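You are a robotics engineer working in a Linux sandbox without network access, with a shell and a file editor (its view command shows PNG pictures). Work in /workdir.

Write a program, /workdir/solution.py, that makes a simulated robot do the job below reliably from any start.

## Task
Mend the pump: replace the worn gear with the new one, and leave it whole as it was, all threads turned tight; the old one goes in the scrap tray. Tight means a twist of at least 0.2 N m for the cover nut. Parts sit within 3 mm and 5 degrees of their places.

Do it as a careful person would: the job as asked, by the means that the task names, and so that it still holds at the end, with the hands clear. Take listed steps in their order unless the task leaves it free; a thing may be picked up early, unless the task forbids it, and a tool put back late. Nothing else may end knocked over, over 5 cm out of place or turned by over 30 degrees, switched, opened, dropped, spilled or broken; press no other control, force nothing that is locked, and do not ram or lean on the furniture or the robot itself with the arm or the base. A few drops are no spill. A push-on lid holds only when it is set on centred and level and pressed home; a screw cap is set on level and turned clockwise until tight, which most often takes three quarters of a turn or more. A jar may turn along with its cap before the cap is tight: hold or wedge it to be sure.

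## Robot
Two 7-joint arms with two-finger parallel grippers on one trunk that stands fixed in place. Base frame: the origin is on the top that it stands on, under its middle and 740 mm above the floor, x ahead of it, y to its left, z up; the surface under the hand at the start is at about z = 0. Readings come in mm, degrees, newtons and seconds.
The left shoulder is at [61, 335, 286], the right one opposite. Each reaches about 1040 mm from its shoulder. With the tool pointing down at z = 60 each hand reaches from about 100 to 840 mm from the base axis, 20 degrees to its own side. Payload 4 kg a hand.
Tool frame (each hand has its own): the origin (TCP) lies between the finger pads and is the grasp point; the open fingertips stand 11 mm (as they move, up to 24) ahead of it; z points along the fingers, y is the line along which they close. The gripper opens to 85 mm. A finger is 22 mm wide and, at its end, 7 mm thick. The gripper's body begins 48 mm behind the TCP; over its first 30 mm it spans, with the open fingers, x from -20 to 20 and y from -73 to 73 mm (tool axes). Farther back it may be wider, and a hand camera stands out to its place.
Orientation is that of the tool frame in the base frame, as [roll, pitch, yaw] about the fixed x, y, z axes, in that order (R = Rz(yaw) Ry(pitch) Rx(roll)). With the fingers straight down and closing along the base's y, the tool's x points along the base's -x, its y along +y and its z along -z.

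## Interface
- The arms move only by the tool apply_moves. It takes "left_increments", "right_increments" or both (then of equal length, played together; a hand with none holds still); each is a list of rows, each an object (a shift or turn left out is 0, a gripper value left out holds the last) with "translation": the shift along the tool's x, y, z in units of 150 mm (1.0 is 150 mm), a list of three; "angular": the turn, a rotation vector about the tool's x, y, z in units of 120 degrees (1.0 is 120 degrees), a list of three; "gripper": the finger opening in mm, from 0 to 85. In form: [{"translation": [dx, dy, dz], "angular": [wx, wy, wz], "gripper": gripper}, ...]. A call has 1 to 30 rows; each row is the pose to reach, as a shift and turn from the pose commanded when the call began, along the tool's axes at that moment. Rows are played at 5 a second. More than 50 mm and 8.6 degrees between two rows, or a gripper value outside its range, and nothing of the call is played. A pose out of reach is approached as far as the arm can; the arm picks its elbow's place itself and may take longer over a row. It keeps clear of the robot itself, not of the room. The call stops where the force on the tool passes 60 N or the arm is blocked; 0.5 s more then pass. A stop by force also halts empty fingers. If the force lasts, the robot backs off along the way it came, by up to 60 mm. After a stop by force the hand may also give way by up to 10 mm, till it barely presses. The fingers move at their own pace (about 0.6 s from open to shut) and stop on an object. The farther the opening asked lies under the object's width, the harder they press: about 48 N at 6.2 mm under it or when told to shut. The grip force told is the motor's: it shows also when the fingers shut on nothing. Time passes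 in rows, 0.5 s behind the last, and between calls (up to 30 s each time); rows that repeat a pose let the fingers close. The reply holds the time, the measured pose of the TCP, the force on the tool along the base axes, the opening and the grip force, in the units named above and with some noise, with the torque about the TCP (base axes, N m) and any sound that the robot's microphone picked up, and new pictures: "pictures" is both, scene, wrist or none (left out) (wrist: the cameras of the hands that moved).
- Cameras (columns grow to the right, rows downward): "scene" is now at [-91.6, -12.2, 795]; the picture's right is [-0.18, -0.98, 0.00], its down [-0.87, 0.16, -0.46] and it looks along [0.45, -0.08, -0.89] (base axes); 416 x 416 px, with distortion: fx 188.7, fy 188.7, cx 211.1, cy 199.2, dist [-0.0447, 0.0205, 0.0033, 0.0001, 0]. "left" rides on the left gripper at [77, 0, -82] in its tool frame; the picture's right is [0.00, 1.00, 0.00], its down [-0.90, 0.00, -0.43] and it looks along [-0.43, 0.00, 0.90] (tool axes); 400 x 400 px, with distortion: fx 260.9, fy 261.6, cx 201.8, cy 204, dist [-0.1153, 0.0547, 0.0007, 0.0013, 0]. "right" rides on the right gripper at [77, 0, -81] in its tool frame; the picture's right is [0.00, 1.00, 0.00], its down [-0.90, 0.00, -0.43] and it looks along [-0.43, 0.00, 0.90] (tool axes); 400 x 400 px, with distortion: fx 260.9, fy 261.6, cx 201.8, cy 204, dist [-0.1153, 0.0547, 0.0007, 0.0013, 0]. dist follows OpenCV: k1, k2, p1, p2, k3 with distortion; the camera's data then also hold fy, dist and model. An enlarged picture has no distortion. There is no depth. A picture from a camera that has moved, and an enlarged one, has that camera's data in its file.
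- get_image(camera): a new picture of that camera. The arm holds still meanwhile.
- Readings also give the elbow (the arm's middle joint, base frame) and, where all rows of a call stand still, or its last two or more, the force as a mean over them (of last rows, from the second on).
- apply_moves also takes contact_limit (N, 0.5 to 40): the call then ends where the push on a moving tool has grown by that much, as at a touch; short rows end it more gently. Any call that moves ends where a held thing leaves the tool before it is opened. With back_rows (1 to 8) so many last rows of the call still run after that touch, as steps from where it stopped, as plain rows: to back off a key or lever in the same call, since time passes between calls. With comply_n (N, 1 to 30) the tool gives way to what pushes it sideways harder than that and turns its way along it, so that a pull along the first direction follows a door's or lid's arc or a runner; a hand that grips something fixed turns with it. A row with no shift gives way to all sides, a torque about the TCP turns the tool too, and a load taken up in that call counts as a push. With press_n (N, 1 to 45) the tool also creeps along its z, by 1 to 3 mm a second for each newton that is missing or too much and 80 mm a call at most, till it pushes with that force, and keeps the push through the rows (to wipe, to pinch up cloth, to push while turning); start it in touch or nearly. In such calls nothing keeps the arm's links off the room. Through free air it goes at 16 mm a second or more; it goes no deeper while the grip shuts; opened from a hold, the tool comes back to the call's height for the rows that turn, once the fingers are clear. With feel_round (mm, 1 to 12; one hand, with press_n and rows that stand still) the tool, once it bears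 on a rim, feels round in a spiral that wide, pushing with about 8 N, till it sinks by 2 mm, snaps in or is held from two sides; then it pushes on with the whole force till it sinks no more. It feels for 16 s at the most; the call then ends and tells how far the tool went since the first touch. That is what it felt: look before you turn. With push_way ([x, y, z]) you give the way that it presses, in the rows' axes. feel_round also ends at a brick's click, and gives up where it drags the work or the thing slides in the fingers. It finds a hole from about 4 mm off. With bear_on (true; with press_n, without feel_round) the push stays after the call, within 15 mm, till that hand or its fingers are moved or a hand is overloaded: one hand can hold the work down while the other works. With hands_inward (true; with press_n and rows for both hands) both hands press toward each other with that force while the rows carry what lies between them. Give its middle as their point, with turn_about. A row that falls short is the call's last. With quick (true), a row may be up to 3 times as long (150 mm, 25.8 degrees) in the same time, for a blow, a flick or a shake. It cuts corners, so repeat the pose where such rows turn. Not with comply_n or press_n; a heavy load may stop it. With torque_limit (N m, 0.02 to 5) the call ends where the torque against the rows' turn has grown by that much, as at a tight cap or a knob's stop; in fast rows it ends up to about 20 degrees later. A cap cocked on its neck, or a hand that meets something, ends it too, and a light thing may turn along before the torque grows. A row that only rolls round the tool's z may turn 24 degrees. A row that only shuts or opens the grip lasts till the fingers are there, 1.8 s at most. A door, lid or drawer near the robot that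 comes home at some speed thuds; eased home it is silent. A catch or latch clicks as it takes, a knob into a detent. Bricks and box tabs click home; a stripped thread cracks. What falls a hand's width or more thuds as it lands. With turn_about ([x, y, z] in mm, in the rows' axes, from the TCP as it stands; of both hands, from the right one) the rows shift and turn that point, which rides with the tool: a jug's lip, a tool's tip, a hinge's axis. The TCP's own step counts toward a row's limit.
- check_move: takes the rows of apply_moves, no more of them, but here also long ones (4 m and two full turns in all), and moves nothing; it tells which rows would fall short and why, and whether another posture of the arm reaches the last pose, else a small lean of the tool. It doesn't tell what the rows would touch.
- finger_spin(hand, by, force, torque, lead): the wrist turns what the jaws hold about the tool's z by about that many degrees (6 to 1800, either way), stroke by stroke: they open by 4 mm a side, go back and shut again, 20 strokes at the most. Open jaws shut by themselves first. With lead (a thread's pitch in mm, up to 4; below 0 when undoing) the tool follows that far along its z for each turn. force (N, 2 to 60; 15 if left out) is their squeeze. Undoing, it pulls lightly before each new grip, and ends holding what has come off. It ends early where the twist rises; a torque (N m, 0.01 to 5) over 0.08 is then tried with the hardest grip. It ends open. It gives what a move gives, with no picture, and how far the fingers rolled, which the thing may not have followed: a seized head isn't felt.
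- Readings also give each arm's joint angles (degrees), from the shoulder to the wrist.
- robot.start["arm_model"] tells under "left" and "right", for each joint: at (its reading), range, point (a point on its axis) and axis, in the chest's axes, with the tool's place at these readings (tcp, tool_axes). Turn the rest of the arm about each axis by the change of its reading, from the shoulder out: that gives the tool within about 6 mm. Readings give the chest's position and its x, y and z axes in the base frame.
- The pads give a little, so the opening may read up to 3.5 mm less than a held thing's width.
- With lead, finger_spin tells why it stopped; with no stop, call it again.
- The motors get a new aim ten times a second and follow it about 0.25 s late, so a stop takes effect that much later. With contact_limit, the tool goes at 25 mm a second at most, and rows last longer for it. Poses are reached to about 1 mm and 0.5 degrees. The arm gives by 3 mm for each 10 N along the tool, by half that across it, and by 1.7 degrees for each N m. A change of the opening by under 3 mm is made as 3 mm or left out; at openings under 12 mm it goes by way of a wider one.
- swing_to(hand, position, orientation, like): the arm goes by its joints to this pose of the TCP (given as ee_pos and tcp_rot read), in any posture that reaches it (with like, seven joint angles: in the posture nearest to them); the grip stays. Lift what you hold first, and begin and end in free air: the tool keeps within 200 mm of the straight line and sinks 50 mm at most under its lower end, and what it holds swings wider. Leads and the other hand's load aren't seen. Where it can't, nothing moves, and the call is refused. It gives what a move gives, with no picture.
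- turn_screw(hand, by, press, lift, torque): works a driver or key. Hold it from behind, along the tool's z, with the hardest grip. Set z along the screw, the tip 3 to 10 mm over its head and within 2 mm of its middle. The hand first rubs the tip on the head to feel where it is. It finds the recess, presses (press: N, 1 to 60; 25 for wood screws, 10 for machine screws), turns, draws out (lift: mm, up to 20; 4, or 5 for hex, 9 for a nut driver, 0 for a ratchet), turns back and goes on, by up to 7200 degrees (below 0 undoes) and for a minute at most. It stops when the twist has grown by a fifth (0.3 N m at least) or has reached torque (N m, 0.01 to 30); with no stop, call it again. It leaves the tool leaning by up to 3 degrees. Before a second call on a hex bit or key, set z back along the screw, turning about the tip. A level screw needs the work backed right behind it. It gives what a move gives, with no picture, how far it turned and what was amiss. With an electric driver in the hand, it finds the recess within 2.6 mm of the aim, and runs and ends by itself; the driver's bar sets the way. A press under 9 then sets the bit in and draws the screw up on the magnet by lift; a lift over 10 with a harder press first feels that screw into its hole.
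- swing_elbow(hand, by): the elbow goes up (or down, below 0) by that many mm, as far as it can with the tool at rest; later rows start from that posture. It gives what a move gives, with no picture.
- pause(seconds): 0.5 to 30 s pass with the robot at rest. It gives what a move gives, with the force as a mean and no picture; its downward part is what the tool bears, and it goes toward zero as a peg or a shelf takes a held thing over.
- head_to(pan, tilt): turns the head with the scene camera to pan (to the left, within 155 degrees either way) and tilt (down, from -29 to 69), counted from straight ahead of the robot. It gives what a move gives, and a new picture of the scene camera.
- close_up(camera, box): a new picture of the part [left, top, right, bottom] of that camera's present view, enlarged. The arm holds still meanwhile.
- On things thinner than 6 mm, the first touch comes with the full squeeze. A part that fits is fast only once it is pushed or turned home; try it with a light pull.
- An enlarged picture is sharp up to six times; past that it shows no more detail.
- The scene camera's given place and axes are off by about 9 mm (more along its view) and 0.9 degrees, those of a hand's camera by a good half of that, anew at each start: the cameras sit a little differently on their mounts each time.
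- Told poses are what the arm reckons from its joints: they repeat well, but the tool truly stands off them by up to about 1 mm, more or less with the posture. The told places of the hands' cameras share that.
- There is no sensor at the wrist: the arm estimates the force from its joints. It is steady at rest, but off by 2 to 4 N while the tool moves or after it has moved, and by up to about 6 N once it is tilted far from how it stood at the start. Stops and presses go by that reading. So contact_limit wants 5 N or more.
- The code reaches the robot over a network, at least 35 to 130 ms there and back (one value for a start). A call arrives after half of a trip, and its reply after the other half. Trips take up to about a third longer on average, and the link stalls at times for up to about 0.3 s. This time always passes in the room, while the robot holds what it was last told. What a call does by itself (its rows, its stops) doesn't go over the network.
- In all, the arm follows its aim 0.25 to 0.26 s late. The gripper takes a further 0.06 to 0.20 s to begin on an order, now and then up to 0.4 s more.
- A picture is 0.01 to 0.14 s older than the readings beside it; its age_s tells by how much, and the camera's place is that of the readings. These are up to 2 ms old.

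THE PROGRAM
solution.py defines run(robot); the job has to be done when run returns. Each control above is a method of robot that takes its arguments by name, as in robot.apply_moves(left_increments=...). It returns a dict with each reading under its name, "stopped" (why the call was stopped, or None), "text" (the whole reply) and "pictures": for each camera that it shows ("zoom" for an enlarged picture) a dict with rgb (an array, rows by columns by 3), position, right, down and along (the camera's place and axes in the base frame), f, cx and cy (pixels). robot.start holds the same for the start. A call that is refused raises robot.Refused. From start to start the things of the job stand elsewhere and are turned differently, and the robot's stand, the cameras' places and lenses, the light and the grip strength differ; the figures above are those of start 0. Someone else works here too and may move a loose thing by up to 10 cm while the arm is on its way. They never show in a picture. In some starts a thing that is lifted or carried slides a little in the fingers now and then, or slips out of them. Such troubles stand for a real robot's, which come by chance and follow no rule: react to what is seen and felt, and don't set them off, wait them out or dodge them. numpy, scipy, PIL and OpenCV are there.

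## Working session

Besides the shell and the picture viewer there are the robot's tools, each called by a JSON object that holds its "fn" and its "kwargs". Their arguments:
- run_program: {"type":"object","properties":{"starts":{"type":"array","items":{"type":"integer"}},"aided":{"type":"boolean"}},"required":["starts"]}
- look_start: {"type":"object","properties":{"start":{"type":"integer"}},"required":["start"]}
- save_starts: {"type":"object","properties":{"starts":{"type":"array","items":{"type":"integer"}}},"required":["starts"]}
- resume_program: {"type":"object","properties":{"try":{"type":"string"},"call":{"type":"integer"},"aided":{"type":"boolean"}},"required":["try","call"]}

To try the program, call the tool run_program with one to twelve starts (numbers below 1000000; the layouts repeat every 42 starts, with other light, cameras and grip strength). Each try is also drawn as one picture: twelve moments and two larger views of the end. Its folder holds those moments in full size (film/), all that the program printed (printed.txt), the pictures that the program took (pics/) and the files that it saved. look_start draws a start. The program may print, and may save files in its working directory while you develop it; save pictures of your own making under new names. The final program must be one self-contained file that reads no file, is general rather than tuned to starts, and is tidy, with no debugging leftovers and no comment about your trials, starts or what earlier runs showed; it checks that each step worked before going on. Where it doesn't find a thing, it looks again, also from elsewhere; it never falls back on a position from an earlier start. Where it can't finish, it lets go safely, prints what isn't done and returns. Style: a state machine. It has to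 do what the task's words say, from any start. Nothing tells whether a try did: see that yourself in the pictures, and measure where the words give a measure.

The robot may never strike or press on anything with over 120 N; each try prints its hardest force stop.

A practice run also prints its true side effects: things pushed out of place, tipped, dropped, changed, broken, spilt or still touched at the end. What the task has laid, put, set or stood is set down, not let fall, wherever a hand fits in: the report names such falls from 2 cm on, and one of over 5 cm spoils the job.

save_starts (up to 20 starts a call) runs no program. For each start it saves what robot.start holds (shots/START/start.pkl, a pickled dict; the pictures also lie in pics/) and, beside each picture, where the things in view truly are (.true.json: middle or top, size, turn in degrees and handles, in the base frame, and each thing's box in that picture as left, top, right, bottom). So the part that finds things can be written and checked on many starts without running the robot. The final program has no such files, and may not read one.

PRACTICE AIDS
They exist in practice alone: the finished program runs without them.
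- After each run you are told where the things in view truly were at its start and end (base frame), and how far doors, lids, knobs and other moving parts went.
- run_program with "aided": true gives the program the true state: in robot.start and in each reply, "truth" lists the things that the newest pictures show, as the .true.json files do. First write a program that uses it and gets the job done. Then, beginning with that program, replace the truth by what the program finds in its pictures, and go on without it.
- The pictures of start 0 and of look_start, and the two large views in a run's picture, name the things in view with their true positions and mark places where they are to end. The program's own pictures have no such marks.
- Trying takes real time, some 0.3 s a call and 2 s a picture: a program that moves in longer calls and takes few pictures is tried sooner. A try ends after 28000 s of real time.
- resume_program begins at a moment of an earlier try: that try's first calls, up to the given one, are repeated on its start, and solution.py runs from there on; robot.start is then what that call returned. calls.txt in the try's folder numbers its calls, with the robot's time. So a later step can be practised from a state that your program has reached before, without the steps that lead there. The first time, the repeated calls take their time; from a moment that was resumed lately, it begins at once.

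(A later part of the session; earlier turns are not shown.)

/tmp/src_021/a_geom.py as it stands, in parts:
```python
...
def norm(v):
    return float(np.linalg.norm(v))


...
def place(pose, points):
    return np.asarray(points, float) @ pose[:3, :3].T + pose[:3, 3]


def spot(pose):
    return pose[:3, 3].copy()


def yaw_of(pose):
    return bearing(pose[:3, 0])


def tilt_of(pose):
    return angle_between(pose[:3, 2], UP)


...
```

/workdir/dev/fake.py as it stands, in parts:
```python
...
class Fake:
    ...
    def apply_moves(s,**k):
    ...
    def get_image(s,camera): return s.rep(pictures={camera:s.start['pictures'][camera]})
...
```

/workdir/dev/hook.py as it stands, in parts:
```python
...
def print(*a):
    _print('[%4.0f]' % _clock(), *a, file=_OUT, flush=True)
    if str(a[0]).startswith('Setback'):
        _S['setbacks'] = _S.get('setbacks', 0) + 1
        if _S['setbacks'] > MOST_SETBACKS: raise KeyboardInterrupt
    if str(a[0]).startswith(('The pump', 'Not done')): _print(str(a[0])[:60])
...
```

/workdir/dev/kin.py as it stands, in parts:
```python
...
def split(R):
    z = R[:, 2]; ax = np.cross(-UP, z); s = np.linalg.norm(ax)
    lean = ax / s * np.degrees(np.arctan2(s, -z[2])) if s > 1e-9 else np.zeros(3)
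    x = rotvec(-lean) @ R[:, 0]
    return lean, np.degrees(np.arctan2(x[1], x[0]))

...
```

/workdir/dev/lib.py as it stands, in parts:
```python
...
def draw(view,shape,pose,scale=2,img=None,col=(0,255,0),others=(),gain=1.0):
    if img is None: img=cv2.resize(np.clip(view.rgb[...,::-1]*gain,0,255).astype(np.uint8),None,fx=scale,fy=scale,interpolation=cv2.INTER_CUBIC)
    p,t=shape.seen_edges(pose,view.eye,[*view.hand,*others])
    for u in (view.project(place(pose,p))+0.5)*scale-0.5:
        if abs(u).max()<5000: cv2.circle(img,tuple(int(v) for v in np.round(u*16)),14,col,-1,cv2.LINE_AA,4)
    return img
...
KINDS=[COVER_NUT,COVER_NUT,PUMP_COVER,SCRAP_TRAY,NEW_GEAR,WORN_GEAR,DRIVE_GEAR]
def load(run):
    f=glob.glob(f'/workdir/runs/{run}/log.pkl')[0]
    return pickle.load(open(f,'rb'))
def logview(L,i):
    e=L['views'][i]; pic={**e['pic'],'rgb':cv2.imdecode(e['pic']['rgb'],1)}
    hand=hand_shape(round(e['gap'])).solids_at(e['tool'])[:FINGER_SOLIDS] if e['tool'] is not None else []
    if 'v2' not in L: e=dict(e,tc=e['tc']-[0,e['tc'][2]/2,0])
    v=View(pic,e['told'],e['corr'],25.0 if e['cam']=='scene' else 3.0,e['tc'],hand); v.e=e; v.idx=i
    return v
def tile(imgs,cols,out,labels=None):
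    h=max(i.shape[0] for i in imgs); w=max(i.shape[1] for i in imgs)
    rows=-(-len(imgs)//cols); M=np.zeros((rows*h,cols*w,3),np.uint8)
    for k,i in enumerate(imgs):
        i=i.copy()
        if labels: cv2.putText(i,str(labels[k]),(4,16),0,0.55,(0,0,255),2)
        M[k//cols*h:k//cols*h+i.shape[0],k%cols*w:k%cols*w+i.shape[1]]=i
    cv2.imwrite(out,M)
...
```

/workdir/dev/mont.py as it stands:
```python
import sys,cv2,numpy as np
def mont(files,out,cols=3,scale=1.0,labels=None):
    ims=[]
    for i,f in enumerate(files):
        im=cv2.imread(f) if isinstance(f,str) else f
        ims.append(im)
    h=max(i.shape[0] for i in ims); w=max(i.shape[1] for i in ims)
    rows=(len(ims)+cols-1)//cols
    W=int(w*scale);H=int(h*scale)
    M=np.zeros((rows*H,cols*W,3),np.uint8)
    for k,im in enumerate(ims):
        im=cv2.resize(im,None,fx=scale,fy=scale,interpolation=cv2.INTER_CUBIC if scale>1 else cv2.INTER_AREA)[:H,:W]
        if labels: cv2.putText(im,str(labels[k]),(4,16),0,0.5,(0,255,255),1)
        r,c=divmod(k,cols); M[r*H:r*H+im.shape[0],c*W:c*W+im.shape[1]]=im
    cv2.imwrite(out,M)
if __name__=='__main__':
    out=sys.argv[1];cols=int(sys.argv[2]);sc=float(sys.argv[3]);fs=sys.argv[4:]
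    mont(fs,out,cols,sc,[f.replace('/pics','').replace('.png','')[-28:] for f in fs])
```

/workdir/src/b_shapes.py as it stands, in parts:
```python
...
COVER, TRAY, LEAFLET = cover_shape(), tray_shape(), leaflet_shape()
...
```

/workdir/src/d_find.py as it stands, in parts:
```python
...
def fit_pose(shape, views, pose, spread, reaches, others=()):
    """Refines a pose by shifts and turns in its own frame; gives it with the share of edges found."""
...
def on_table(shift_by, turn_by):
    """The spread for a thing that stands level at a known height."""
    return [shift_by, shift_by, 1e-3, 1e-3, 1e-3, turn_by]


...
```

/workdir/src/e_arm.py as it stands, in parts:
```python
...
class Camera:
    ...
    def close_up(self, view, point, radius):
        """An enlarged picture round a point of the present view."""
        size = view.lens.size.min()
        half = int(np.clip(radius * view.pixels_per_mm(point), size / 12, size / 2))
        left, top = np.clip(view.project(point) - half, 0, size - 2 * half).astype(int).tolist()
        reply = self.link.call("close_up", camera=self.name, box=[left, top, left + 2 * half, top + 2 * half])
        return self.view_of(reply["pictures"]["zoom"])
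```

```bash
cd /workdir; cat dev/lib.py dev/v.py dev/t18.py dev/t19.py; ls runs | tail -30; ls runs/022_start35 runs/022_start35/film
```

```text
import glob,pickle,sys,json
sys.path.insert(0,'/workdir/dev')
from mont import mont
for f in sorted(glob.glob('/workdir/src/*.py')):
    exec(compile(open(f).read(),f,'exec'))
np.set_printoptions(precision=2,suppress=True,linewidth=170)
def draw(view,shape,pose,scale=2,img=None,col=(0,255,0),others=(),gain=1.0):
    if img is None: img=cv2.resize(np.clip(view.rgb[...,::-1]*gain,0,255).astype(np.uint8),None,fx=scale,fy=scale,interpolation=cv2.INTER_CUBIC)
    p,t=shape.seen_edges(pose,view.eye,[*view.hand,*others])
    for u in (view.project(place(pose,p))+0.5)*scale-0.5:
        if abs(u).max()<5000: cv2.circle(img,tuple(int(v) for v in np.round(u*16)),14,col,-1,cv2.LINE_AA,4)
    return img
def rectify(view,pose,x0,x1,y0,y1,z,res):
    xs=np.arange(x0,x1,res); ys=np.arange(y1,y0,-res); X,Y=np.meshgrid(xs,ys)
    P=place(pose,np.dstack([X,Y,np.full_like(X,z,dtype=float)]))
    return sample(np.ascontiguousarray(view.rgb[...,::-1]),view.project(P))
def tool_of(l):
    T=np.eye(4); T[:3,3]=l[2][0]; T[:3,:3]=l[2][1]; return T
def fit_dims(items,start,spread,reaches):
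    """items: list of (view, f) with f(numbers)->(shape,pose)"""
    start=np.array(start,float); spread=np.array(spread,float); n=start.copy()
    for reach in reaches:
        S=[];M=[];W=[]
        for view,f in items:
            s,pose=f(n); pts,tan=s.seen_edges(pose,view.eye,view.hand)
            px,ac=view.crossings(place(pose,pts),tan@pose[:3,:3].T); ins=view.lens.shows(px,4)
            ppm=view.pixels_per_mm(place(pose,pts).mean(0)); rp=max(2.0,reach*ppm)
            miss,st=view.nearest_edges(px,ac,rp); cols=[]
            for e in np.eye(len(n)):
                for h in(1e-4,-1e-4,1e-6):
                    s2,p2=f(n+h*e)
                    if s2 is s: q=pts
                    else: q=s2.seen_edges(p2,view.eye,view.hand)[0] if (len(s2.points)!=len(s.points) or not np.array_equal(s2.points,s.points) or str(s2.barrels)!=str(s.barrels)) else pts
                    if len(q)==len(pts): break
                cols.append(((view.project(place(p2,q))-px)*ac).sum(1)/h if len(q)==len(pts) else 0*miss)
            S.append(np.stack(cols,1)/rp);M.append(miss/rp);W.append(st*ins)
        S,M,W=map(np.concatenate,(S,M,W)); step=np.zeros(len(n))
        for w in(1,.5,.25,.25):
            t=W/(1+((M-S@step)/w)**2)**2
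            H=(S.T*t)@S+np.diag(spread**-2.); step=np.linalg.solve(H,(S.T*t)@M+(start-n)/spread**2)
        n+=step
    return n

def mkview(pic,corr=None,tc=None,hand=()):
    return View(pic,told_pose(pic),np.eye(4) if corr is None else corr,3.0,table_colour_in(pic['rgb']) if tc is None else tc,hand)
def truth_of(s):
    th={}
    for c in ['scene','left','right']:
        for t in json.load(open(f'/workdir/shots/{s}/pics/000_{c}.true.json'))['things']:
            if 'centre' in t: th[t['name']]=t
    return th

KINDS=[COVER_NUT,COVER_NUT,PUMP_COVER,SCRAP_TRAY,NEW_GEAR,WORN_GEAR,DRIVE_GEAR]
def load(run):
    f=glob.glob(f'/workdir/runs/{run}/log.pkl')[0]
    return pickle.load(open(f,'rb'))
def logview(L,i):
    e=L['views'][i]; pic={**e['pic'],'rgb':cv2.imdecode(e['pic']['rgb'],1)}
    hand=hand_shape(round(e['gap'])).solids_at(e['tool'])[:FINGER_SOLIDS] if e['tool'] is not None else []
    if 'v2' not in L: e=dict(e,tc=e['tc']-[0,e['tc'][2]/2,0])
    v=View(pic,e['told'],e['corr'],25.0 if e['cam']=='scene' else 3.0,e['tc'],hand); v.e=e; v.idx=i
    return v
def tile(imgs,cols,out,labels=None):
    h=max(i.shape[0] for i in imgs); w=max(i.shape[1] for i in imgs)
    rows=-(-len(imgs)//cols); M=np.zeros((rows*h,cols*w,3),np.uint8)
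    for k,i in enumerate(imgs):
        i=i.copy()
        if labels: cv2.putText(i,str(labels[k]),(4,16),0,0.55,(0,0,255),2)
        M[k//cols*h:k//cols*h+i.shape[0],k%cols*w:k%cols*w+i.shape[1]]=i
    cv2.imwrite(out,M)
def fakebench(e):
    b=Bench.__new__(Bench); b.pump=e['pump']; b.leaflet=e['leaflet']; b.posts=[]; b.arms=[]
    b.parts=[Part(k) for k in KINDS]
    for p,(pose,sure) in zip(b.parts,e['parts']): p.pose,p.sure=pose,sure
    b.nuts=b.parts[:2]; b.cover,b.tray,b.new_gear,b.worn_gear,b.drive_gear=b.parts[2:]
    return b
def terr(kind,pose,truth):
    T=[t for t in truth or [] if t['name']=={'cover':'pump cover'}.get(kind.name,kind.name) and 'centre' in t]
    if not T or pose is None: return 'no truth'
    c=place(pose,[0,0,{'cover':11,'cover nut':13.5,'scrap tray':15}.get(kind.name,21.5)]); t=min(T,key=lambda t:norm(c-t['centre']))
    return 'err %s dyaw %.1f tilt %.1f/%s'%(c-t['centre'],wrap(yaw_of(pose)-t['yaw'],kind.symmetry),tilt_of(pose),t.get('tilt'))
# v.py run idx,idx.. [scale] [cols] [draw]
exec(open('/workdir/dev/lib.py').read())
imgs=[];labs=[]
sc=float(sys.argv[2]); cols=int(sys.argv[3]); dr=sys.argv[4]
for spec in sys.argv[5:]:
    run,ids=spec.split(':'); L=load(run)
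    for i in eval('['+ids+']'):
        v=logview(L,i); img=cv2.resize(v.rgb[...,::-1],None,fx=sc,fy=sc,interpolation=cv2.INTER_CUBIC)
        if 'p' in dr and v.e['pump'] is not None: draw(v,PUMP,v.e['pump'],sc,img,(255,0,0))
        if 'k' in dr:
            for k,(p,s) in zip(KINDS,v.e['parts']):
                if p is not None: draw(v,k.shape,p,sc,img,(0,0,255))
        if 'f' in dr:
            fs=[f for f in L['fits'] if i in f[1] and f[4][0] is not None]
            if fs: draw(v,KINDS[fs[-1][0]].shape,fs[-1][4][0],sc,img)
        imgs.append(img); labs.append(f"{run[4:]} {i} t{v.e['clock']:.0f}")
tile(imgs,cols,sys.argv[1],labs)
# replay two-view measures with the point that was measured
exec(open('/workdir/dev/lib.py').read())
import time,re
only=sys.argv[1]
for s in sys.argv[2:]:
    L=load(s); n=0
    for l in open(f'/workdir/runs/{s}/log.txt'):
        m=re.search(r'measure (.*?) \[(.*?)\] (\w+) \[(\d+), (\d+)\] ([\d.]+)',l)
        if not m or (only!='all' and m[1]!=only): continue
        ids=(int(m[4]),int(m[5])); f=[f for f in L['fits'] if tuple(f[1])==ids][0]
        if KINDS[f[0]].name!=m[1]: continue
        n+=1
        if n>9: break
        vs=[logview(L,i) for i in ids]; b=fakebench(vs[-1].e); part=b.parts[f[0]]
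        b.posts=[Solid.prism(circle(48,61,y,8),0,340) for y in (335,-335)]+[Solid.prism(circle(45,corners=8),0,400)]
        t=time.time(); point=np.array(m[2].split(),float)
        if part.kind.tint: point=b.likeliest_point(vs[1],vs[1].on_level(vs[1].lens.size/2,15))
        pose,mm=b.pose_in(part,vs,point)
        print(s[4:],part.kind.name,ids,'%s>%.2f'%(m[6],mm),terr(part.kind,pose,vs[-1].e['truth']),'%.1fs'%(time.time()-t),flush=True)
exec(open('/workdir/dev/lib.py').read())
import time
class R:
    start=pickle.load(open('/workdir/shots/24/start.pkl','rb'))
link=Link(R); arm=Arm(link,'right')
for kind,tilts in((COVER_NUT,(0,71,90,180)),(NEW_GEAR,(0,43,90,124,180)),(PUMP_COVER,(0,9,45,90,135,180))):
  for tilt in tilts:
    for yaw in (0,60,120,200):
        p=Part(kind); p.pose=standing_on(0,kind,flat_pose(380,-60,yaw)@(turn(x=tilt) if kind is PUMP_COVER else turn(y=tilt)))
        t=time.time(); ms=waist_grasps(arm,p); t=time.time()-t
        if not ms: print(kind.name,tilt,yaw,'none %.1fs'%t); continue
        m=min(ms,key=lambda m:m.cost); hold=inverse(m.touch)@p.pose
        print(kind.name,tilt,yaw,len(ms),'w',m.grip.width,'lean %.0f'%lean_of(m.touch),'cost %.0f'%m.cost,[(t,round(lean_of(x))) for t,x in rests_in_reach(kind,hold,m.grip.width)],'%.1fs'%t)
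020_start18
020_start19
020_start21
020_start5
020_start8
020_start9
021_start16
021_start20
021_start23
021_start24
021_start25
021_start28
021_start31
021_start32
021_start34
021_start35
021_start38
021_start40
022_start16
022_start23
022_start24
022_start25
022_start28
022_start33
022_start34
022_start35
022_start36
022_start37
022_start38
022_start9
runs/022_start35:
calls.txt
film
film.png
log.pkl
log.txt
pics
printed.txt
solution.py

runs/022_start35/film:
00_0s.png
01_16s.png
02_58s.png
03_94s.png
04_142s.png
05_238s.png
06_338s.png
07_531s.png
08_565s.png
09_664s.png
10_848s.png
11_982s.png
```

```bash
cd /workdir; python3 dev/v.py /tmp/a.png 1 4 k 022_start35:121,122,123,124,125,126,127,128; grep -n "" runs/022_start35/calls.txt | awk -F'[ :]+' '{print}' | sed -n '395,440p' | cut -c1-200
```

```text
395:395 621.4 s check_move
396:396 622.8 s apply_moves
397:397 622.9 s get_image
398:398 625.4 s check_move
399:399 627.0 s apply_moves
400:400 627.1 s get_image
401:401 627.2 s close_up
402:402 627.5 s check_move
403:403 629.9 s apply_moves
404:404 630.0 s get_image
405:405 630.1 s close_up
406:406 633.0 s check_move
407:407 634.2 s apply_moves
408:408 634.3 s get_image
409:409 636.7 s apply_moves
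410:410 636.8 s check_move
411:411 640.0 s apply_moves
412:412 640.1 s get_image
413:413 640.2 s close_up
414:414 641.5 s apply_moves
415:415 643.9 s apply_moves
416:416 645.6 s apply_moves
417:417 646.4 s apply_moves
418:418 646.6 s check_move
419:419 653.4 s apply_moves
420:420 654.6 s apply_moves
421:421 655.5 s apply_moves
422:422 657.7 s apply_moves
423:423 658.7 s apply_moves
424:424 660.0 s apply_moves
425:425 660.4 s check_move
426:426 663.8 s apply_moves
427:427 663.9 s get_image
428:428 666.3 s check_move
429:429 667.9 s apply_moves
430:430 668.0 s get_image
431:431 668.2 s close_up
432:432 669.6 s apply_moves
433:433 669.7 s check_move
434:434 671.1 s apply_moves
435:435 671.2 s get_image
436:436 671.4 s close_up
437:437 689.4 s apply_moves
438:438 690.5 s pause
439:439 691.6 s pause
440:440 692.1 s check_move
```

View /tmp/a.png

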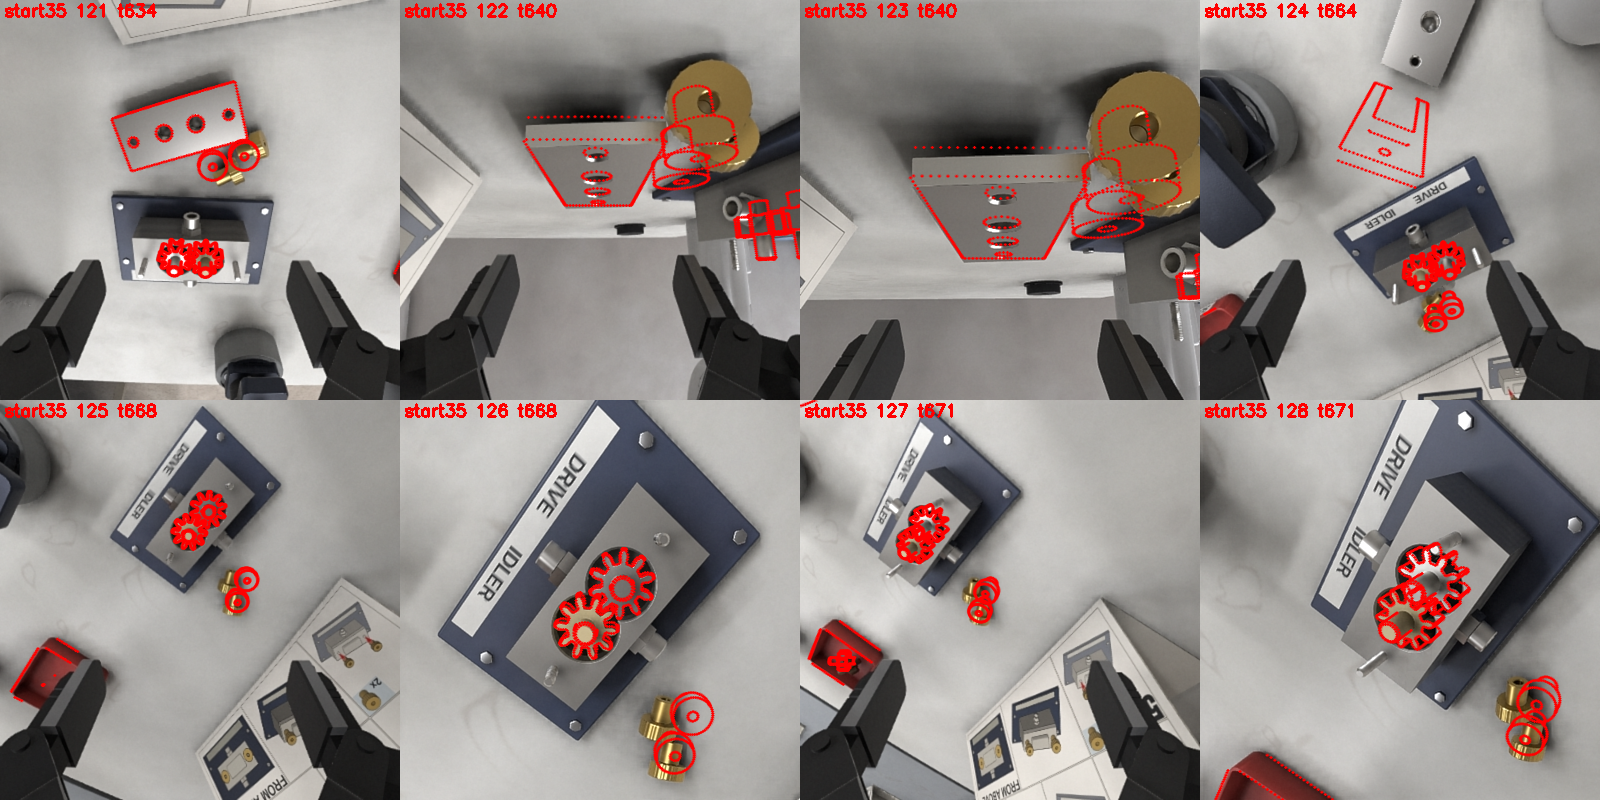

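View /workdir/runs/022_start35/film/09_664s.png

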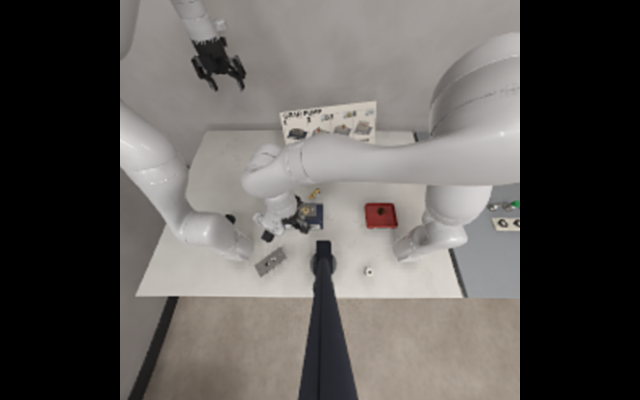

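```bash
cd /workdir; cp -r src /tmp/src_022; cat > solution.py <<'E'
import cv2, numpy as np
def run(robot):
    n=[0]
    def snap(tag):
        r=robot.get_image(camera='right'); a=r['pictures']['right']['rgb']
        t=[(x['centre'],x.get('tilt'),x.get('yaw')) for x in r.get('truth',[]) if x['name']=='pump cover']
        b=robot.close_up(camera='scene',box=[120,200,240,320])
        t2=[(x['centre'],x.get('tilt'),x.get('yaw')) for x in b.get('truth',[]) if x['name']=='pump cover']
        b=cv2.resize(b['pictures']['zoom']['rgb'],(400,400))
        cv2.imwrite('s%d.png'%n[0],np.vstack([a,b])[...,::-1]); n[0]+=1
        print(tag,r['right_ee_pos'],r['right_tcp_rot'],r['right_finger_gap'],r['right_contact_force'],t,t2)
    snap('held')
    robot.apply_moves(right_increments=[{'gripper':70}]); snap('open')
    for k in range(3):
        robot.apply_moves(right_increments=[{'translation':[0,0,-27/150]}]); snap('back')
E
```

```text
(no output)
```

{"fn": "resume_program", "kwargs": {"try": "022_start35", "call": 422, "aided": true}}

```text
start 35: the program crashed; ended at 658 s after 2 calls; force stops 0; side effects: gp cover is still touched; picture: runs/023_start35/film.png
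truly, at the start (base frame, mm): new gear middle [176.0, 265.0, 22.0], turned 98.0 degrees; pump cover middle [213.0, 90.0, 62.0], turned -90.0 degrees; cover nut middle [213.0, 136.0, 73.0], turned -90.0 degrees; cover nut middle [213.0, 44.0, 73.0], turned -90.0 degrees; scrap tray top [203.0, -250.0, 4.0], turned -90.0 degrees; leaflet middle [545.0, -32.0, 133.0], turned -79.0 degrees
truly, at the end (base frame, mm): drive gear middle [213.0, 105.0, 47.0], turned -90.0 degrees; new gear middle [213.0, 74.0, 47.0], turned 142.0 degrees; pump cover middle [59.0, 143.0, 61.0], turned -40.0 degrees; cover nut middle [323.0, 33.0, 11.0], turned 21.0 degrees; cover nut middle [295.0, 55.0, 13.0], turned -151.0 degrees; worn gear middle [219.0, -255.0, 23.0], turned -98.0 degrees; scrap tray top [203.0, -250.0, 4.0], turned -90.0 degrees; gear holder middle [178.0, 420.0, 9.0], turned -90.0 degrees; long roller middle [-27.0, -170.0, 23.0], turned -98.0 degrees; scrap tray middle [203.0, -250.0, 15.0], turned -90.0 degrees
Traceback (most recent call last):
  File "solution.py", line 12, in run
    snap('held')
    ~~~~^^^^^^^^
  File "solution.py", line 11, in snap
    print(tag,r['right_ee_pos'],r['right_tcp_rot'],r['right_finger_gap'],r['right_contact_force'],t,t2)
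              ~^^^^^^^^^^^^^^^^
KeyError: 'right_ee_pos'
```

```bash
cd /workdir; cat > solution.py <<'E'
import cv2, numpy as np
def run(robot):
    n=[0]
    def snap(tag,q):
        r=robot.get_image(camera='right'); a=r['pictures']['right']['rgb']
        t=[(x['centre'],x.get('tilt'),x.get('yaw')) for x in r.get('truth',[]) if x['name']=='pump cover']
        b=robot.close_up(camera='scene',box=[120,200,240,320])
        t2=[(x['centre'],x.get('tilt'),x.get('yaw')) for x in b.get('truth',[]) if x['name']=='pump cover']
        b=cv2.resize(b['pictures']['zoom']['rgb'],(400,400))
        cv2.imwrite('s%d.png'%n[0],np.vstack([a,b])[...,::-1]); n[0]+=1
        print(tag,[q.get(k) for k in ('right_ee_pos','right_tcp_rot','right_finger_gap','right_contact_force')],t,t2)
    snap('held',robot.start)
    snap('open',robot.apply_moves(right_increments=[{'gripper':70}]))
    for k in range(3):
        snap('back',robot.apply_moves(right_increments=[{'translation':[0,0,-27/150]}]))
E
```

```text
(no output)
```

{"fn": "resume_program", "kwargs": {"try": "022_start35", "call": 422, "aided": true}}

```text
start 35: the program ran to its end; ended at 663 s after 14 calls; force stops 0; side effects: none; picture: runs/024_start35/film.png
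truly, at the start (base frame, mm): new gear middle [176.0, 265.0, 22.0], turned 98.0 degrees; pump cover middle [213.0, 90.0, 62.0], turned -90.0 degrees; cover nut middle [213.0, 136.0, 73.0], turned -90.0 degrees; cover nut middle [213.0, 44.0, 73.0], turned -90.0 degrees; scrap tray top [203.0, -250.0, 4.0], turned -90.0 degrees; leaflet middle [545.0, -32.0, 133.0], turned -79.0 degrees
truly, at the end (base frame, mm): drive gear middle [213.0, 105.0, 47.0], turned -90.0 degrees; pump cover middle [6.0, 209.0, 11.0], turned 128.0 degrees; cover nut middle [323.0, 33.0, 11.0], turned 21.0 degrees; cover nut middle [295.0, 55.0, 13.0], turned -151.0 degrees; worn gear middle [219.0, -255.0, 23.0], turned -98.0 degrees; scrap tray top [203.0, -250.0, 4.0], turned -90.0 degrees; long roller middle [-27.0, -170.0, 23.0], turned -98.0 degrees; scrap tray middle [203.0, -250.0, 15.0], turned -90.0 degrees; gear holder middle [178.0, 420.0, 9.0], turned -90.0 degrees; leaflet middle [545.0, -32.0, 133.0], turned -79.0 degrees
held [[67.9, 129.2, 21.6], [-178.6, -56.3, 126.6], 51.9, [-2.4, 1.3, -3.3]] [([59.0, 143.0, 61.0], 87, -40.0)] [([59.0, 143.0, 61.0], 87, -40.0)]
open [[67.9, 129.3, 21.8], [-178.6, -56.3, 126.6], 70.8, [-2.5, 1.5, 1.6]] [([5.0, 210.0, 16.0], 177, 128.0)] [([6.0, 209.0, 12.0], 179, 128.0)]
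back [[81.7, 111.2, 36.7], [-178.6, -56.3, 126.6], 70.8, [-2.7, 3.2, 1.5]] [([6.0, 209.0, 11.0], 180, 128.0)] [([6.0, 209.0, 11.0], 180, 128.0)]
back [[96.0, 94.3, 51.8], [-178.8, -56.3, 126.7], 70.8, [-2.4, 3.1, 0.3]] [([6.0, 209.0, 11.0], 180, 128.0)] [([6.0, 209.0, 11.0], 180, 128.0)]
back [[110.2, 76.4, 67.0], [-178.7, -56.3, 126.7], 70.8, [-3.9, 2.1, 0.8]] [([6.0, 209.0, 11.0], 180, 128.0)] [([6.0, 209.0, 11.0], 180, 128.0)]
```

```bash
cd /workdir; d=$(ls -d runs/024*); cat $d/printed.txt; python3 -c "
import cv2,numpy as np
cv2.imwrite('/tmp/a.png',np.hstack([cv2.imread('$d/s%d.png'%k) for k in range(5)]))"
```

```text
held [[67.9, 129.2, 21.6], [-178.6, -56.3, 126.6], 51.9, [-2.4, 1.3, -3.3]] [([59.0, 143.0, 61.0], 87, -40.0)] [([59.0, 143.0, 61.0], 87, -40.0)]
open [[67.9, 129.3, 21.8], [-178.6, -56.3, 126.6], 70.8, [-2.5, 1.5, 1.6]] [([5.0, 210.0, 16.0], 177, 128.0)] [([6.0, 209.0, 12.0], 179, 128.0)]
back [[81.7, 111.2, 36.7], [-178.6, -56.3, 126.6], 70.8, [-2.7, 3.2, 1.5]] [([6.0, 209.0, 11.0], 180, 128.0)] [([6.0, 209.0, 11.0], 180, 128.0)]
back [[96.0, 94.3, 51.8], [-178.8, -56.3, 126.7], 70.8, [-2.4, 3.1, 0.3]] [([6.0, 209.0, 11.0], 180, 128.0)] [([6.0, 209.0, 11.0], 180, 128.0)]
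back [[110.2, 76.4, 67.0], [-178.7, -56.3, 126.7], 70.8, [-3.9, 2.1, 0.8]] [([6.0, 209.0, 11.0], 180, 128.0)] [([6.0, 209.0, 11.0], 180, 128.0)]
```

View /tmp/a.png

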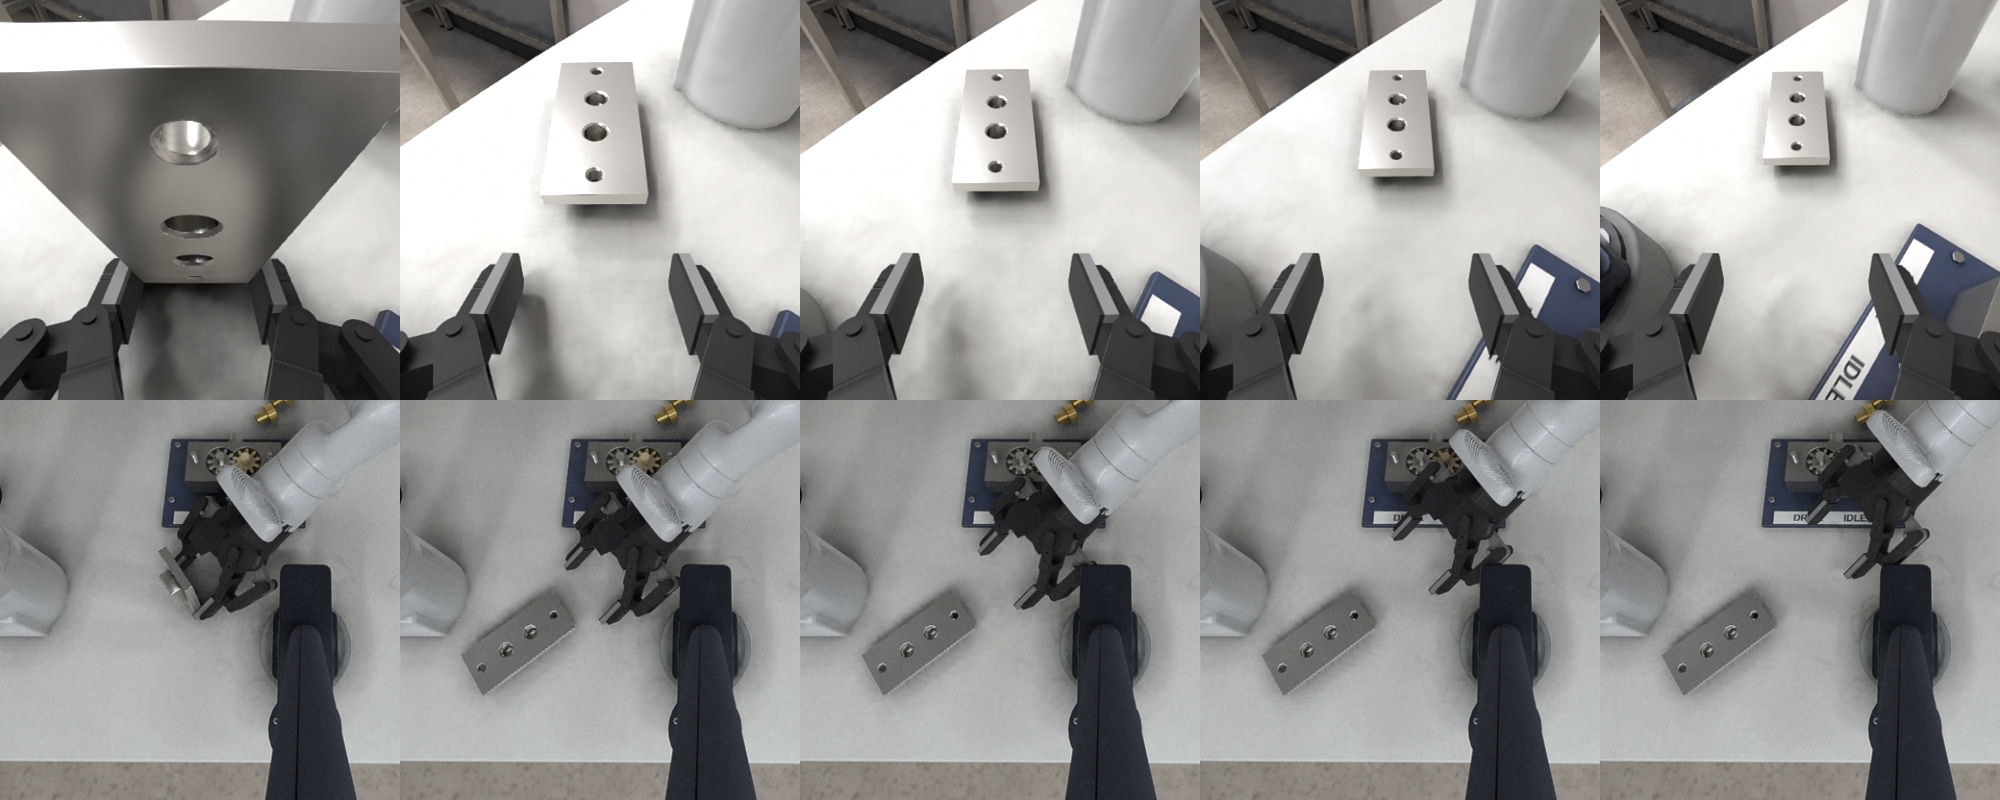

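```bash
cd /workdir; cat > dev/t20.py <<'E'
# merits of true and false fits in the logs
exec(open('/workdir/dev/lib.py').read())
import collections
S=collections.defaultdict(list)
for f in sorted(glob.glob('/workdir/runs/%s*/log.pkl'%sys.argv[1])):
    run=f.split('/')[-2]
    try: L=load(run)
    except Exception: continue
    best={}
    for k,ids,seeds,a,(pose,m) in L.get('fits') or []:
        key=(k,tuple(ids))
        if pose is not None and (key not in best or m>best[key][1]): best[key]=(pose,m)
    for (k,ids),(pose,m) in best.items():
        kind=KINDS[k]; e=L['views'][ids[-1]]; truth=e['truth']
        T=[t for t in truth or [] if t['name']=={'cover':'pump cover'}.get(kind.name,kind.name) and 'centre' in t]
        c=place(pose,[0,0,{'cover':11,'cover nut':13.5,'scrap tray':15}.get(kind.name,21.5)])
        if T:
            t=min(T,key=lambda t:norm(c-t['centre'])); d=norm(c-t['centre']); dt=abs(tilt_of(pose)-(t.get('tilt') or 0))
        else: d,dt=999,0
        ok='true' if d<3.5 and dt<8 else 'near' if d<8 and dt<20 else 'false'
        S[kind.name,len(ids),e['held']==k,ok].append((round(m,2),run[:3]+'_'+run[9:],ids[-1]))
for key in sorted(S):
    v=sorted(S[key]); v=v[::-1] if key[-1]=='false' else v
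    print(key,len(v),' '.join('%.2f(%s:%d)'%x for x in v[:6]))
E
python3 dev/t20.py '02[0-2]'; grep -h "survey pump" runs/02[0-2]*/log.txt | head -0; for r in runs/022*; do echo $r $(grep -h "survey pump" $r/log.txt | sed 's/.*leaflet//; s/tray.*//') $(python3 - <<E
import json
s='$r'.split('start')[1]
for c in ['scene','left','right']:
    T=[t for t in json.load(open(f'/workdir/shots/{s}/pics/000_{c}.true.json'))['things'] if t['name']=='leaflet' and 'centre' in t]
    if T: print(T[0]['centre'],T[0]['yaw']); break
E
); done
```

```text
('cover', 1, False, 'false') 21 0.77(021_16:45) 0.75(021_25:120) 0.75(021_16:53) 0.74(021_16:109) 0.73(021_16:125) 0.73(021_16:101)
('cover', 1, False, 'near') 2 0.59(021_34:138) 0.65(021_35:86)
('cover', 1, False, 'true') 157 0.71(020_10:29) 0.71(021_31:34) 0.72(022_28:39) 0.72(022_9:50) 0.73(020_10:72) 0.74(020_10:76)
('cover', 1, True, 'true') 27 0.73(020_10:74) 0.78(022_38:82) 0.80(022_28:106) 0.81(020_5:68) 0.81(020_9:79) 0.83(022_23:85)
('cover', 2, False, 'false') 99 1.00(021_40:36) 1.00(021_28:106) 1.00(021_28:99) 1.00(021_28:92) 1.00(021_28:85) 1.00(021_28:78)
('cover', 2, False, 'near') 2 0.63(021_34:136) 0.63(021_35:36)
('cover', 2, False, 'true') 48 0.69(021_25:111) 0.71(021_23:39) 0.75(021_24:86) 0.75(021_32:41) 0.77(022_24:84) 0.78(021_24:36)
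('cover nut', 1, False, 'false') 1 0.00(022_37:112)
('cover nut', 1, False, 'near') 5 0.55(022_38:112) 0.70(022_24:96) 0.96(021_38:91) 0.99(021_38:118) 1.00(021_38:100)
('cover nut', 1, False, 'true') 295 0.64(022_28:117) 0.70(020_9:96) 0.72(022_28:126) 0.73(020_8:85) 0.74(020_19:28) 0.76(020_19:23)
('cover nut', 1, True, 'true') 47 0.83(020_21:92) 0.88(020_14:134) 0.88(022_34:103) 0.90(020_15:93) 0.91(020_10:93) 0.91(020_17:90)
('cover nut', 2, False, 'false') 16 0.55(022_37:351) 0.55(022_37:156) 0.54(022_37:472) 0.54(022_37:391) 0.54(022_37:138) 0.53(022_37:229)
('cover nut', 2, False, 'near') 1 0.97(021_38:88)
('cover nut', 2, False, 'true') 104 0.77(022_25:102) 0.78(021_31:24) 0.78(022_25:23) 0.78(022_34:121) 0.80(021_25:23) 0.81(021_23:126)
('drive gear', 1, False, 'true') 73 0.88(020_10:56) 0.88(020_19:50) 0.88(020_21:56) 0.88(022_16:58) 0.90(022_34:66) 0.91(020_11:48)
('new gear', 1, False, 'false') 1 0.00(021_23:66)
('new gear', 1, False, 'near') 1 0.89(021_25:82)
('new gear', 1, False, 'true') 113 0.59(021_34:107) 0.77(022_9:80) 0.81(020_8:64) 0.81(021_32:78) 0.81(022_16:71) 0.81(022_16:85)
('new gear', 1, True, 'true') 31 0.80(021_34:127) 0.80(022_34:80) 0.83(021_23:89) 0.84(020_21:60) 0.85(020_10:68) 0.85(022_23:79)
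('new gear', 2, False, 'false') 50 0.55(022_36:399) 0.55(022_36:236) 0.51(022_36:186) 0.50(022_36:287) 0.48(022_36:86) 0.48(022_36:59)
('new gear', 2, False, 'near') 5 0.51(022_36:69) 0.51(022_36:179) 0.51(022_36:293) 0.53(022_36:122) 0.55(022_36:346)
('new gear', 2, False, 'true') 65 0.76(021_34:112) 0.76(022_16:65) 0.80(022_28:75) 0.80(022_38:58) 0.81(021_25:76) 0.82(022_25:68)
('scrap tray', 1, False, 'true') 63 0.48(020_10:45) 0.63(020_5:44) 0.67(020_11:42) 0.69(020_8:42) 0.71(022_24:57) 0.74(020_17:58)
('scrap tray', 2, False, 'true') 34 0.75(020_9:40) 0.78(021_23:46) 0.84(020_21:38) 0.88(020_11:38) 0.88(020_17:38) 0.88(021_40:55)
('worn gear', 1, False, 'false') 5 0.96(021_34:79) 0.95(021_34:58) 0.94(022_28:60) 0.90(021_34:72) 0.90(021_34:65)
('worn gear', 1, False, 'near') 1 0.64(022_16:50)
('worn gear', 1, False, 'true') 49 0.82(021_32:57) 0.85(022_35:52) 0.87(021_31:60) 0.88(021_40:64) 0.88(022_33:50) 0.89(021_24:52)
('worn gear', 2, False, 'false') 5 0.95(021_34:77) 0.92(021_34:70) 0.92(021_34:63) 0.92(021_34:56) 0.83(022_28:58)
('worn gear', 2, False, 'near') 1 0.59(022_16:48)
('worn gear', 2, False, 'true') 28 0.78(021_24:50) 0.82(022_23:57) 0.83(020_17:51) 0.83(022_35:50) 0.83(022_38:47) 0.84(022_25:51)
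runs/022_start16 [574.4 127.8 -0. ] y-102.8 t0.0 [564.0, 138.0, 133.0] -103.0
runs/022_start23 [401.5 250.1 -0. ] y-15.5 t0.0 [405.0, 248.0, 133.0] -16.0
runs/022_start24 [562. 94.5 0. ] y-88.1 t0.0 [560.0, 87.0, 133.0] -88.0
runs/022_start25 [592.3 269.5 0. ] y-81.4 t0.0 [625.0, 263.0, 133.0] -83.0
runs/022_start28 [556.4 133.2 -0. ] y-83.2 t0.0 [568.0, 136.0, 133.0] -83.0
runs/022_start33 [555.5 61.8 0. ] y-89.8 t0.0 [543.0, 67.0, 133.0] -91.0
runs/022_start34 [486.4 210.6 -0. ] y-20.1 t0.0 [500.0, 194.0, 133.0] -20.0
runs/022_start35 [556.3 -29.5 0. ] y-79.1 t0.0 [545.0, -32.0, 133.0] -79.0
runs/022_start36 [586.8 95.2 0. ] y-91.4 t0.0 [571.0, 78.0, 133.0] -92.0
runs/022_start37 [541.8 113.6 0. ] y-107.2 t0.0 [542.0, 106.0, 133.0] -106.0
runs/022_start38 [625.5 192.1 -0. ] y-6.7 t0.0 [621.0, 177.0, 133.0] -7.0
runs/022_start9 [528.3 173.8 -0. ] y-6.0 t0.0 [528.0, 173.0, 133.0] -8.0
```

```bash
cd /workdir; cut -c1-200 runs/022_start37/log.txt | grep -n -A12 "TEST DROP" | tail -60
```

```text
20:[ 290]   TEST DROP cover nut [229.5 104.3 120.5]
21-[ 293] Setback while laying the cover nuts aside: the cover nut left the fingers.
22-[ 303]   measure cover nut [270.1  40.7  50.9] True [26, 28] 0.88 [287.8  42.4   5.5] y-153.6 t71.5 err [-0.5 -0.6 -1.2] dyaw 7.4 ttilt 71
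23-[ 303] PARK_COVER 0 call 154
24-[ 308]   spot cover [127.7  79.2] view 29
25-[ 311]   check cover [31] 0.86 [262.7 139.6  50.9] y-90.1 t0.0 err [-0.3 -0.4 -0.1] dyaw -0.1 ttilt 0
26-[ 320]     apply_moves [] ['stopped in row 1 (right hand): the held thing left the tool; the commanded pose is now the measured one']
27-[ 320] Setback while taking the cover off: the cover left the fingers.
28-[ 332]   measure cover [262.6 140.   60. ] False [34, 36] 0.52 [263.  139.7 104.4] y-90.1 t0.0 err [-134.   -24.3  104.4] dyaw -35.1 ttilt 0
29-[ 351]   measure cover [398.8 164.4  10. ] True [38, 40] 0.82 [396.4 163.7  -0. ] y-54.4 t0.0 err [-0.6 -0.3 -0. ] dyaw 0.6 ttilt 0
30-[ 351] LOOK_INSIDE 0 call 189
31-[ 355] SCRAP_WORN_GEAR 0 call 193
32-[ 364]   measure scrap tray [ 247.7 -196.5   15. ] True [45, 47] 1.00 [ 251.9 -200.7    0. ] y89.9 t0.0 err [-1.1 -0.7  0. ] dyaw -0.1 ttilt 0
--
35:[ 376]   TEST DROP worn gear [288.4 -96.6  67.7]
36-[ 380] Setback while putting the worn gear into the scrap tray: the worn gear left the fingers.
37-[ 393]   measure worn gear [304.4 -67.1  15. ] True [52, 54] 0.90 [291.4 -72.3   3.8] y-97.9 t43.3 err [-0.7 -0.4  0.5] dyaw 0.1 ttilt 43
38-[ 403]   check worn gear [56] 0.91 [290.8 -72.5   4.3] y-98.0 t43.1 err [-1.3 -0.7  1. ] dyaw -0.0 ttilt 43
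39-[ 409]   take worn gear ('right', 'lean 0 gap 36.0') 321
40-[ 411]   check scrap tray [58] 1.00 [ 251.6 -200.9    0. ] y89.9 t0.0 err [-1.4 -0.9  0. ] dyaw -0.1 ttilt 0
41-[ 417]   lowered lean 8 short 9.6
42-[ 419]   check scrap tray [61] 1.00 [ 251.3 -200.1    0. ] y89.9 t0.0 err [-1.7 -0.1  0. ] dyaw -0.1 ttilt 0
43-[ 419] FIT_NEW_GEAR 0 call 252
44-[ 422]   check drive gear [64] 0.99 [262.7 154.8  25.5] y-90.1 t0.0 err [-0.3 -0.2  0. ] dyaw -0.1 ttilt 0
45-[ 425]   check new gear [66] 0.94 [102.4 188.   -0. ] y63.4 t0.0 err [-0.6  0.  -0.5] dyaw 0.4 ttilt 0
46-[ 431]   take new gear ('right', 'lean 0 gap 12.0') 10
47:[ 431]   TEST DROP new gear [133.6 180.6  63.8]
48-[ 434] Setback while putting the new gear in: the new gear left the fingers.
49-[ 444]   measure new gear [179.3  42.   15. ] True [69, 71] 0.86 [182.2  56.4   4.4] y102.8 t42.7 err [-0.2 -0.7  1.2] dyaw -1.2 ttilt 43
50-[ 453]   check drive gear [74] 0.98 [262.9 154.   25.5] y-90.1 t0.0 err [-0.1 -1.  -0. ] dyaw -0.1 ttilt 0
51-[ 453]   take new gear None 10
52-[ 456]   spot new gear [142.6 124.7] view 75
53-[ 459]   check new gear [77] 0.86 [182.7  57.    4.8] y102.7 t42.7 err [ 0.4 -0.2  1.6] dyaw -1.3 ttilt 43
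54-[ 465]   take new gear ('right', 'lean 0 gap 35.5') 179
55-[ 474] Setback while putting the new gear in: the right arm fell short: out of reach.
56-[ 484]   measure new gear [144.5 126.   15. ] True [80, 82] 0.88 [143.6 124.9  -0. ] y104.3 t0.0 err [-0.4 -1.1 -0.5] dyaw 0.3 ttilt 0
57-[ 487]   check drive gear [85] 0.98 [262.2 154.   25.5] y-90.1 t0.0 err [-0.8 -1.  -0. ] dyaw -0.1 ttilt 0
58-[ 490]   check new gear [87] 0.93 [143.6 125.6   0. ] y104.4 t0.0 err [-0.4 -0.4 -0.5] dyaw 0.4 ttilt 0
59-[ 495] Setback while putting the new gear in: the fingers shut at 0 mm, not at 12 mm.
--
71:[ 545]   TEST DROP cover [262.4 139.   82. ]
72-[ 548] Setback while putting the cover on: the cover left the fingers.
73-[ 560]   measure cover [262.4 139.   60. ] True [108, 110] 0.84 [262.2 138.5  50.5] y-90.2 t0.4 err [-0.8 -1.4 -0.5] dyaw -0.2 ttilt 0
74-[ 560] START_NUT 0 call 398
75-[ 564]   check cover nut [112] 0.00 [368.4 199.6  -0. ] y-150.2 t0.0 err [-90.6 -42.4   0.5] dyaw 1.8 ttilt 90
76-[ 564] Setback while putting the cover nuts on: the cover nut is no longer where it was.
77-[ 601]   measure cover nut [280.8  11.   15. ] False [112] 0.00 [368.4 199.6  -0. ] y-150.2 t0.0 err [-90.6 -42.4   0.5] dyaw 1.8 ttilt 90
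78-[ 609]   measure cover nut [297.2  31.1  15. ] False [112] 0.00 [368.4 199.6  -0. ] y-150.2 t0.0 err [-90.6 -42.4   0.5] dyaw 1.8 ttilt 90
79-[ 621]   measure cover nut [ 296.8 -806.    15. ] False [136, 138] 0.44 [368.4 199.6  -0. ] y-150.2 t0.0 err [-90.6 -42.4   0.5] dyaw 1.8 ttilt 90
80-[ 640]   measure cover nut [ 309.1 -823.1   15. ] False [154, 156] 0.54 [368.4 199.6  -0. ] y-150.2 t0.0 err [-90.6 -42.4   0.5] dyaw 1.8 ttilt 90
81-[ 640] Setback while putting the cover nuts on: the cover nut is not to be found.
82-[ 670]   calibrate left [-1.  -3.9 13.2] [-0.25, 0.13, 0.23] pump [262.4 139.   -0. ] y-90.1 t0.0
83-[ 680]   measure cover nut [303.3  71.6  50.9] False [154, 156] 0.54 [368.4 199.6  -0. ] y-150.2 t0.0 err [-90.6 -42.4   0.5] dyaw 1.8 ttilt 90
```

```bash
cd /workdir; cat > /tmp/t.py <<'E'
exec(open('/workdir/dev/lib.py').read())
L=load('022_start37'); imgs=[];labs=[]
for i in (113,114,115,116,117,118,119,120):
    v=logview(L,i); img=cv2.resize(v.rgb[...,::-1],None,fx=1.2,fy=1.2,interpolation=cv2.INTER_CUBIC)
    draw(v,LEAFLET,v.e['leaflet'],1.2,img,(0,0,255))
    if v.e['cam']!='scene':
        p,s=fit_pose(LEAFLET,[v],v.e['leaflet'],on_table(15,3),(30,20,12,8,5,3)); print(i,spot(p),yaw_of(p),s)
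        draw(v,LEAFLET,p,1.2,img,(0,255,0))
    imgs.append(img); labs.append('%d %s'%(i,v.e['cam']))
tile(imgs,4,'/tmp/a.png',labs)
E
python3 /tmp/t.py
```

```text
113 [548.4  113.31   0.  ] -106.41519964723408 0.7877746820449829
```

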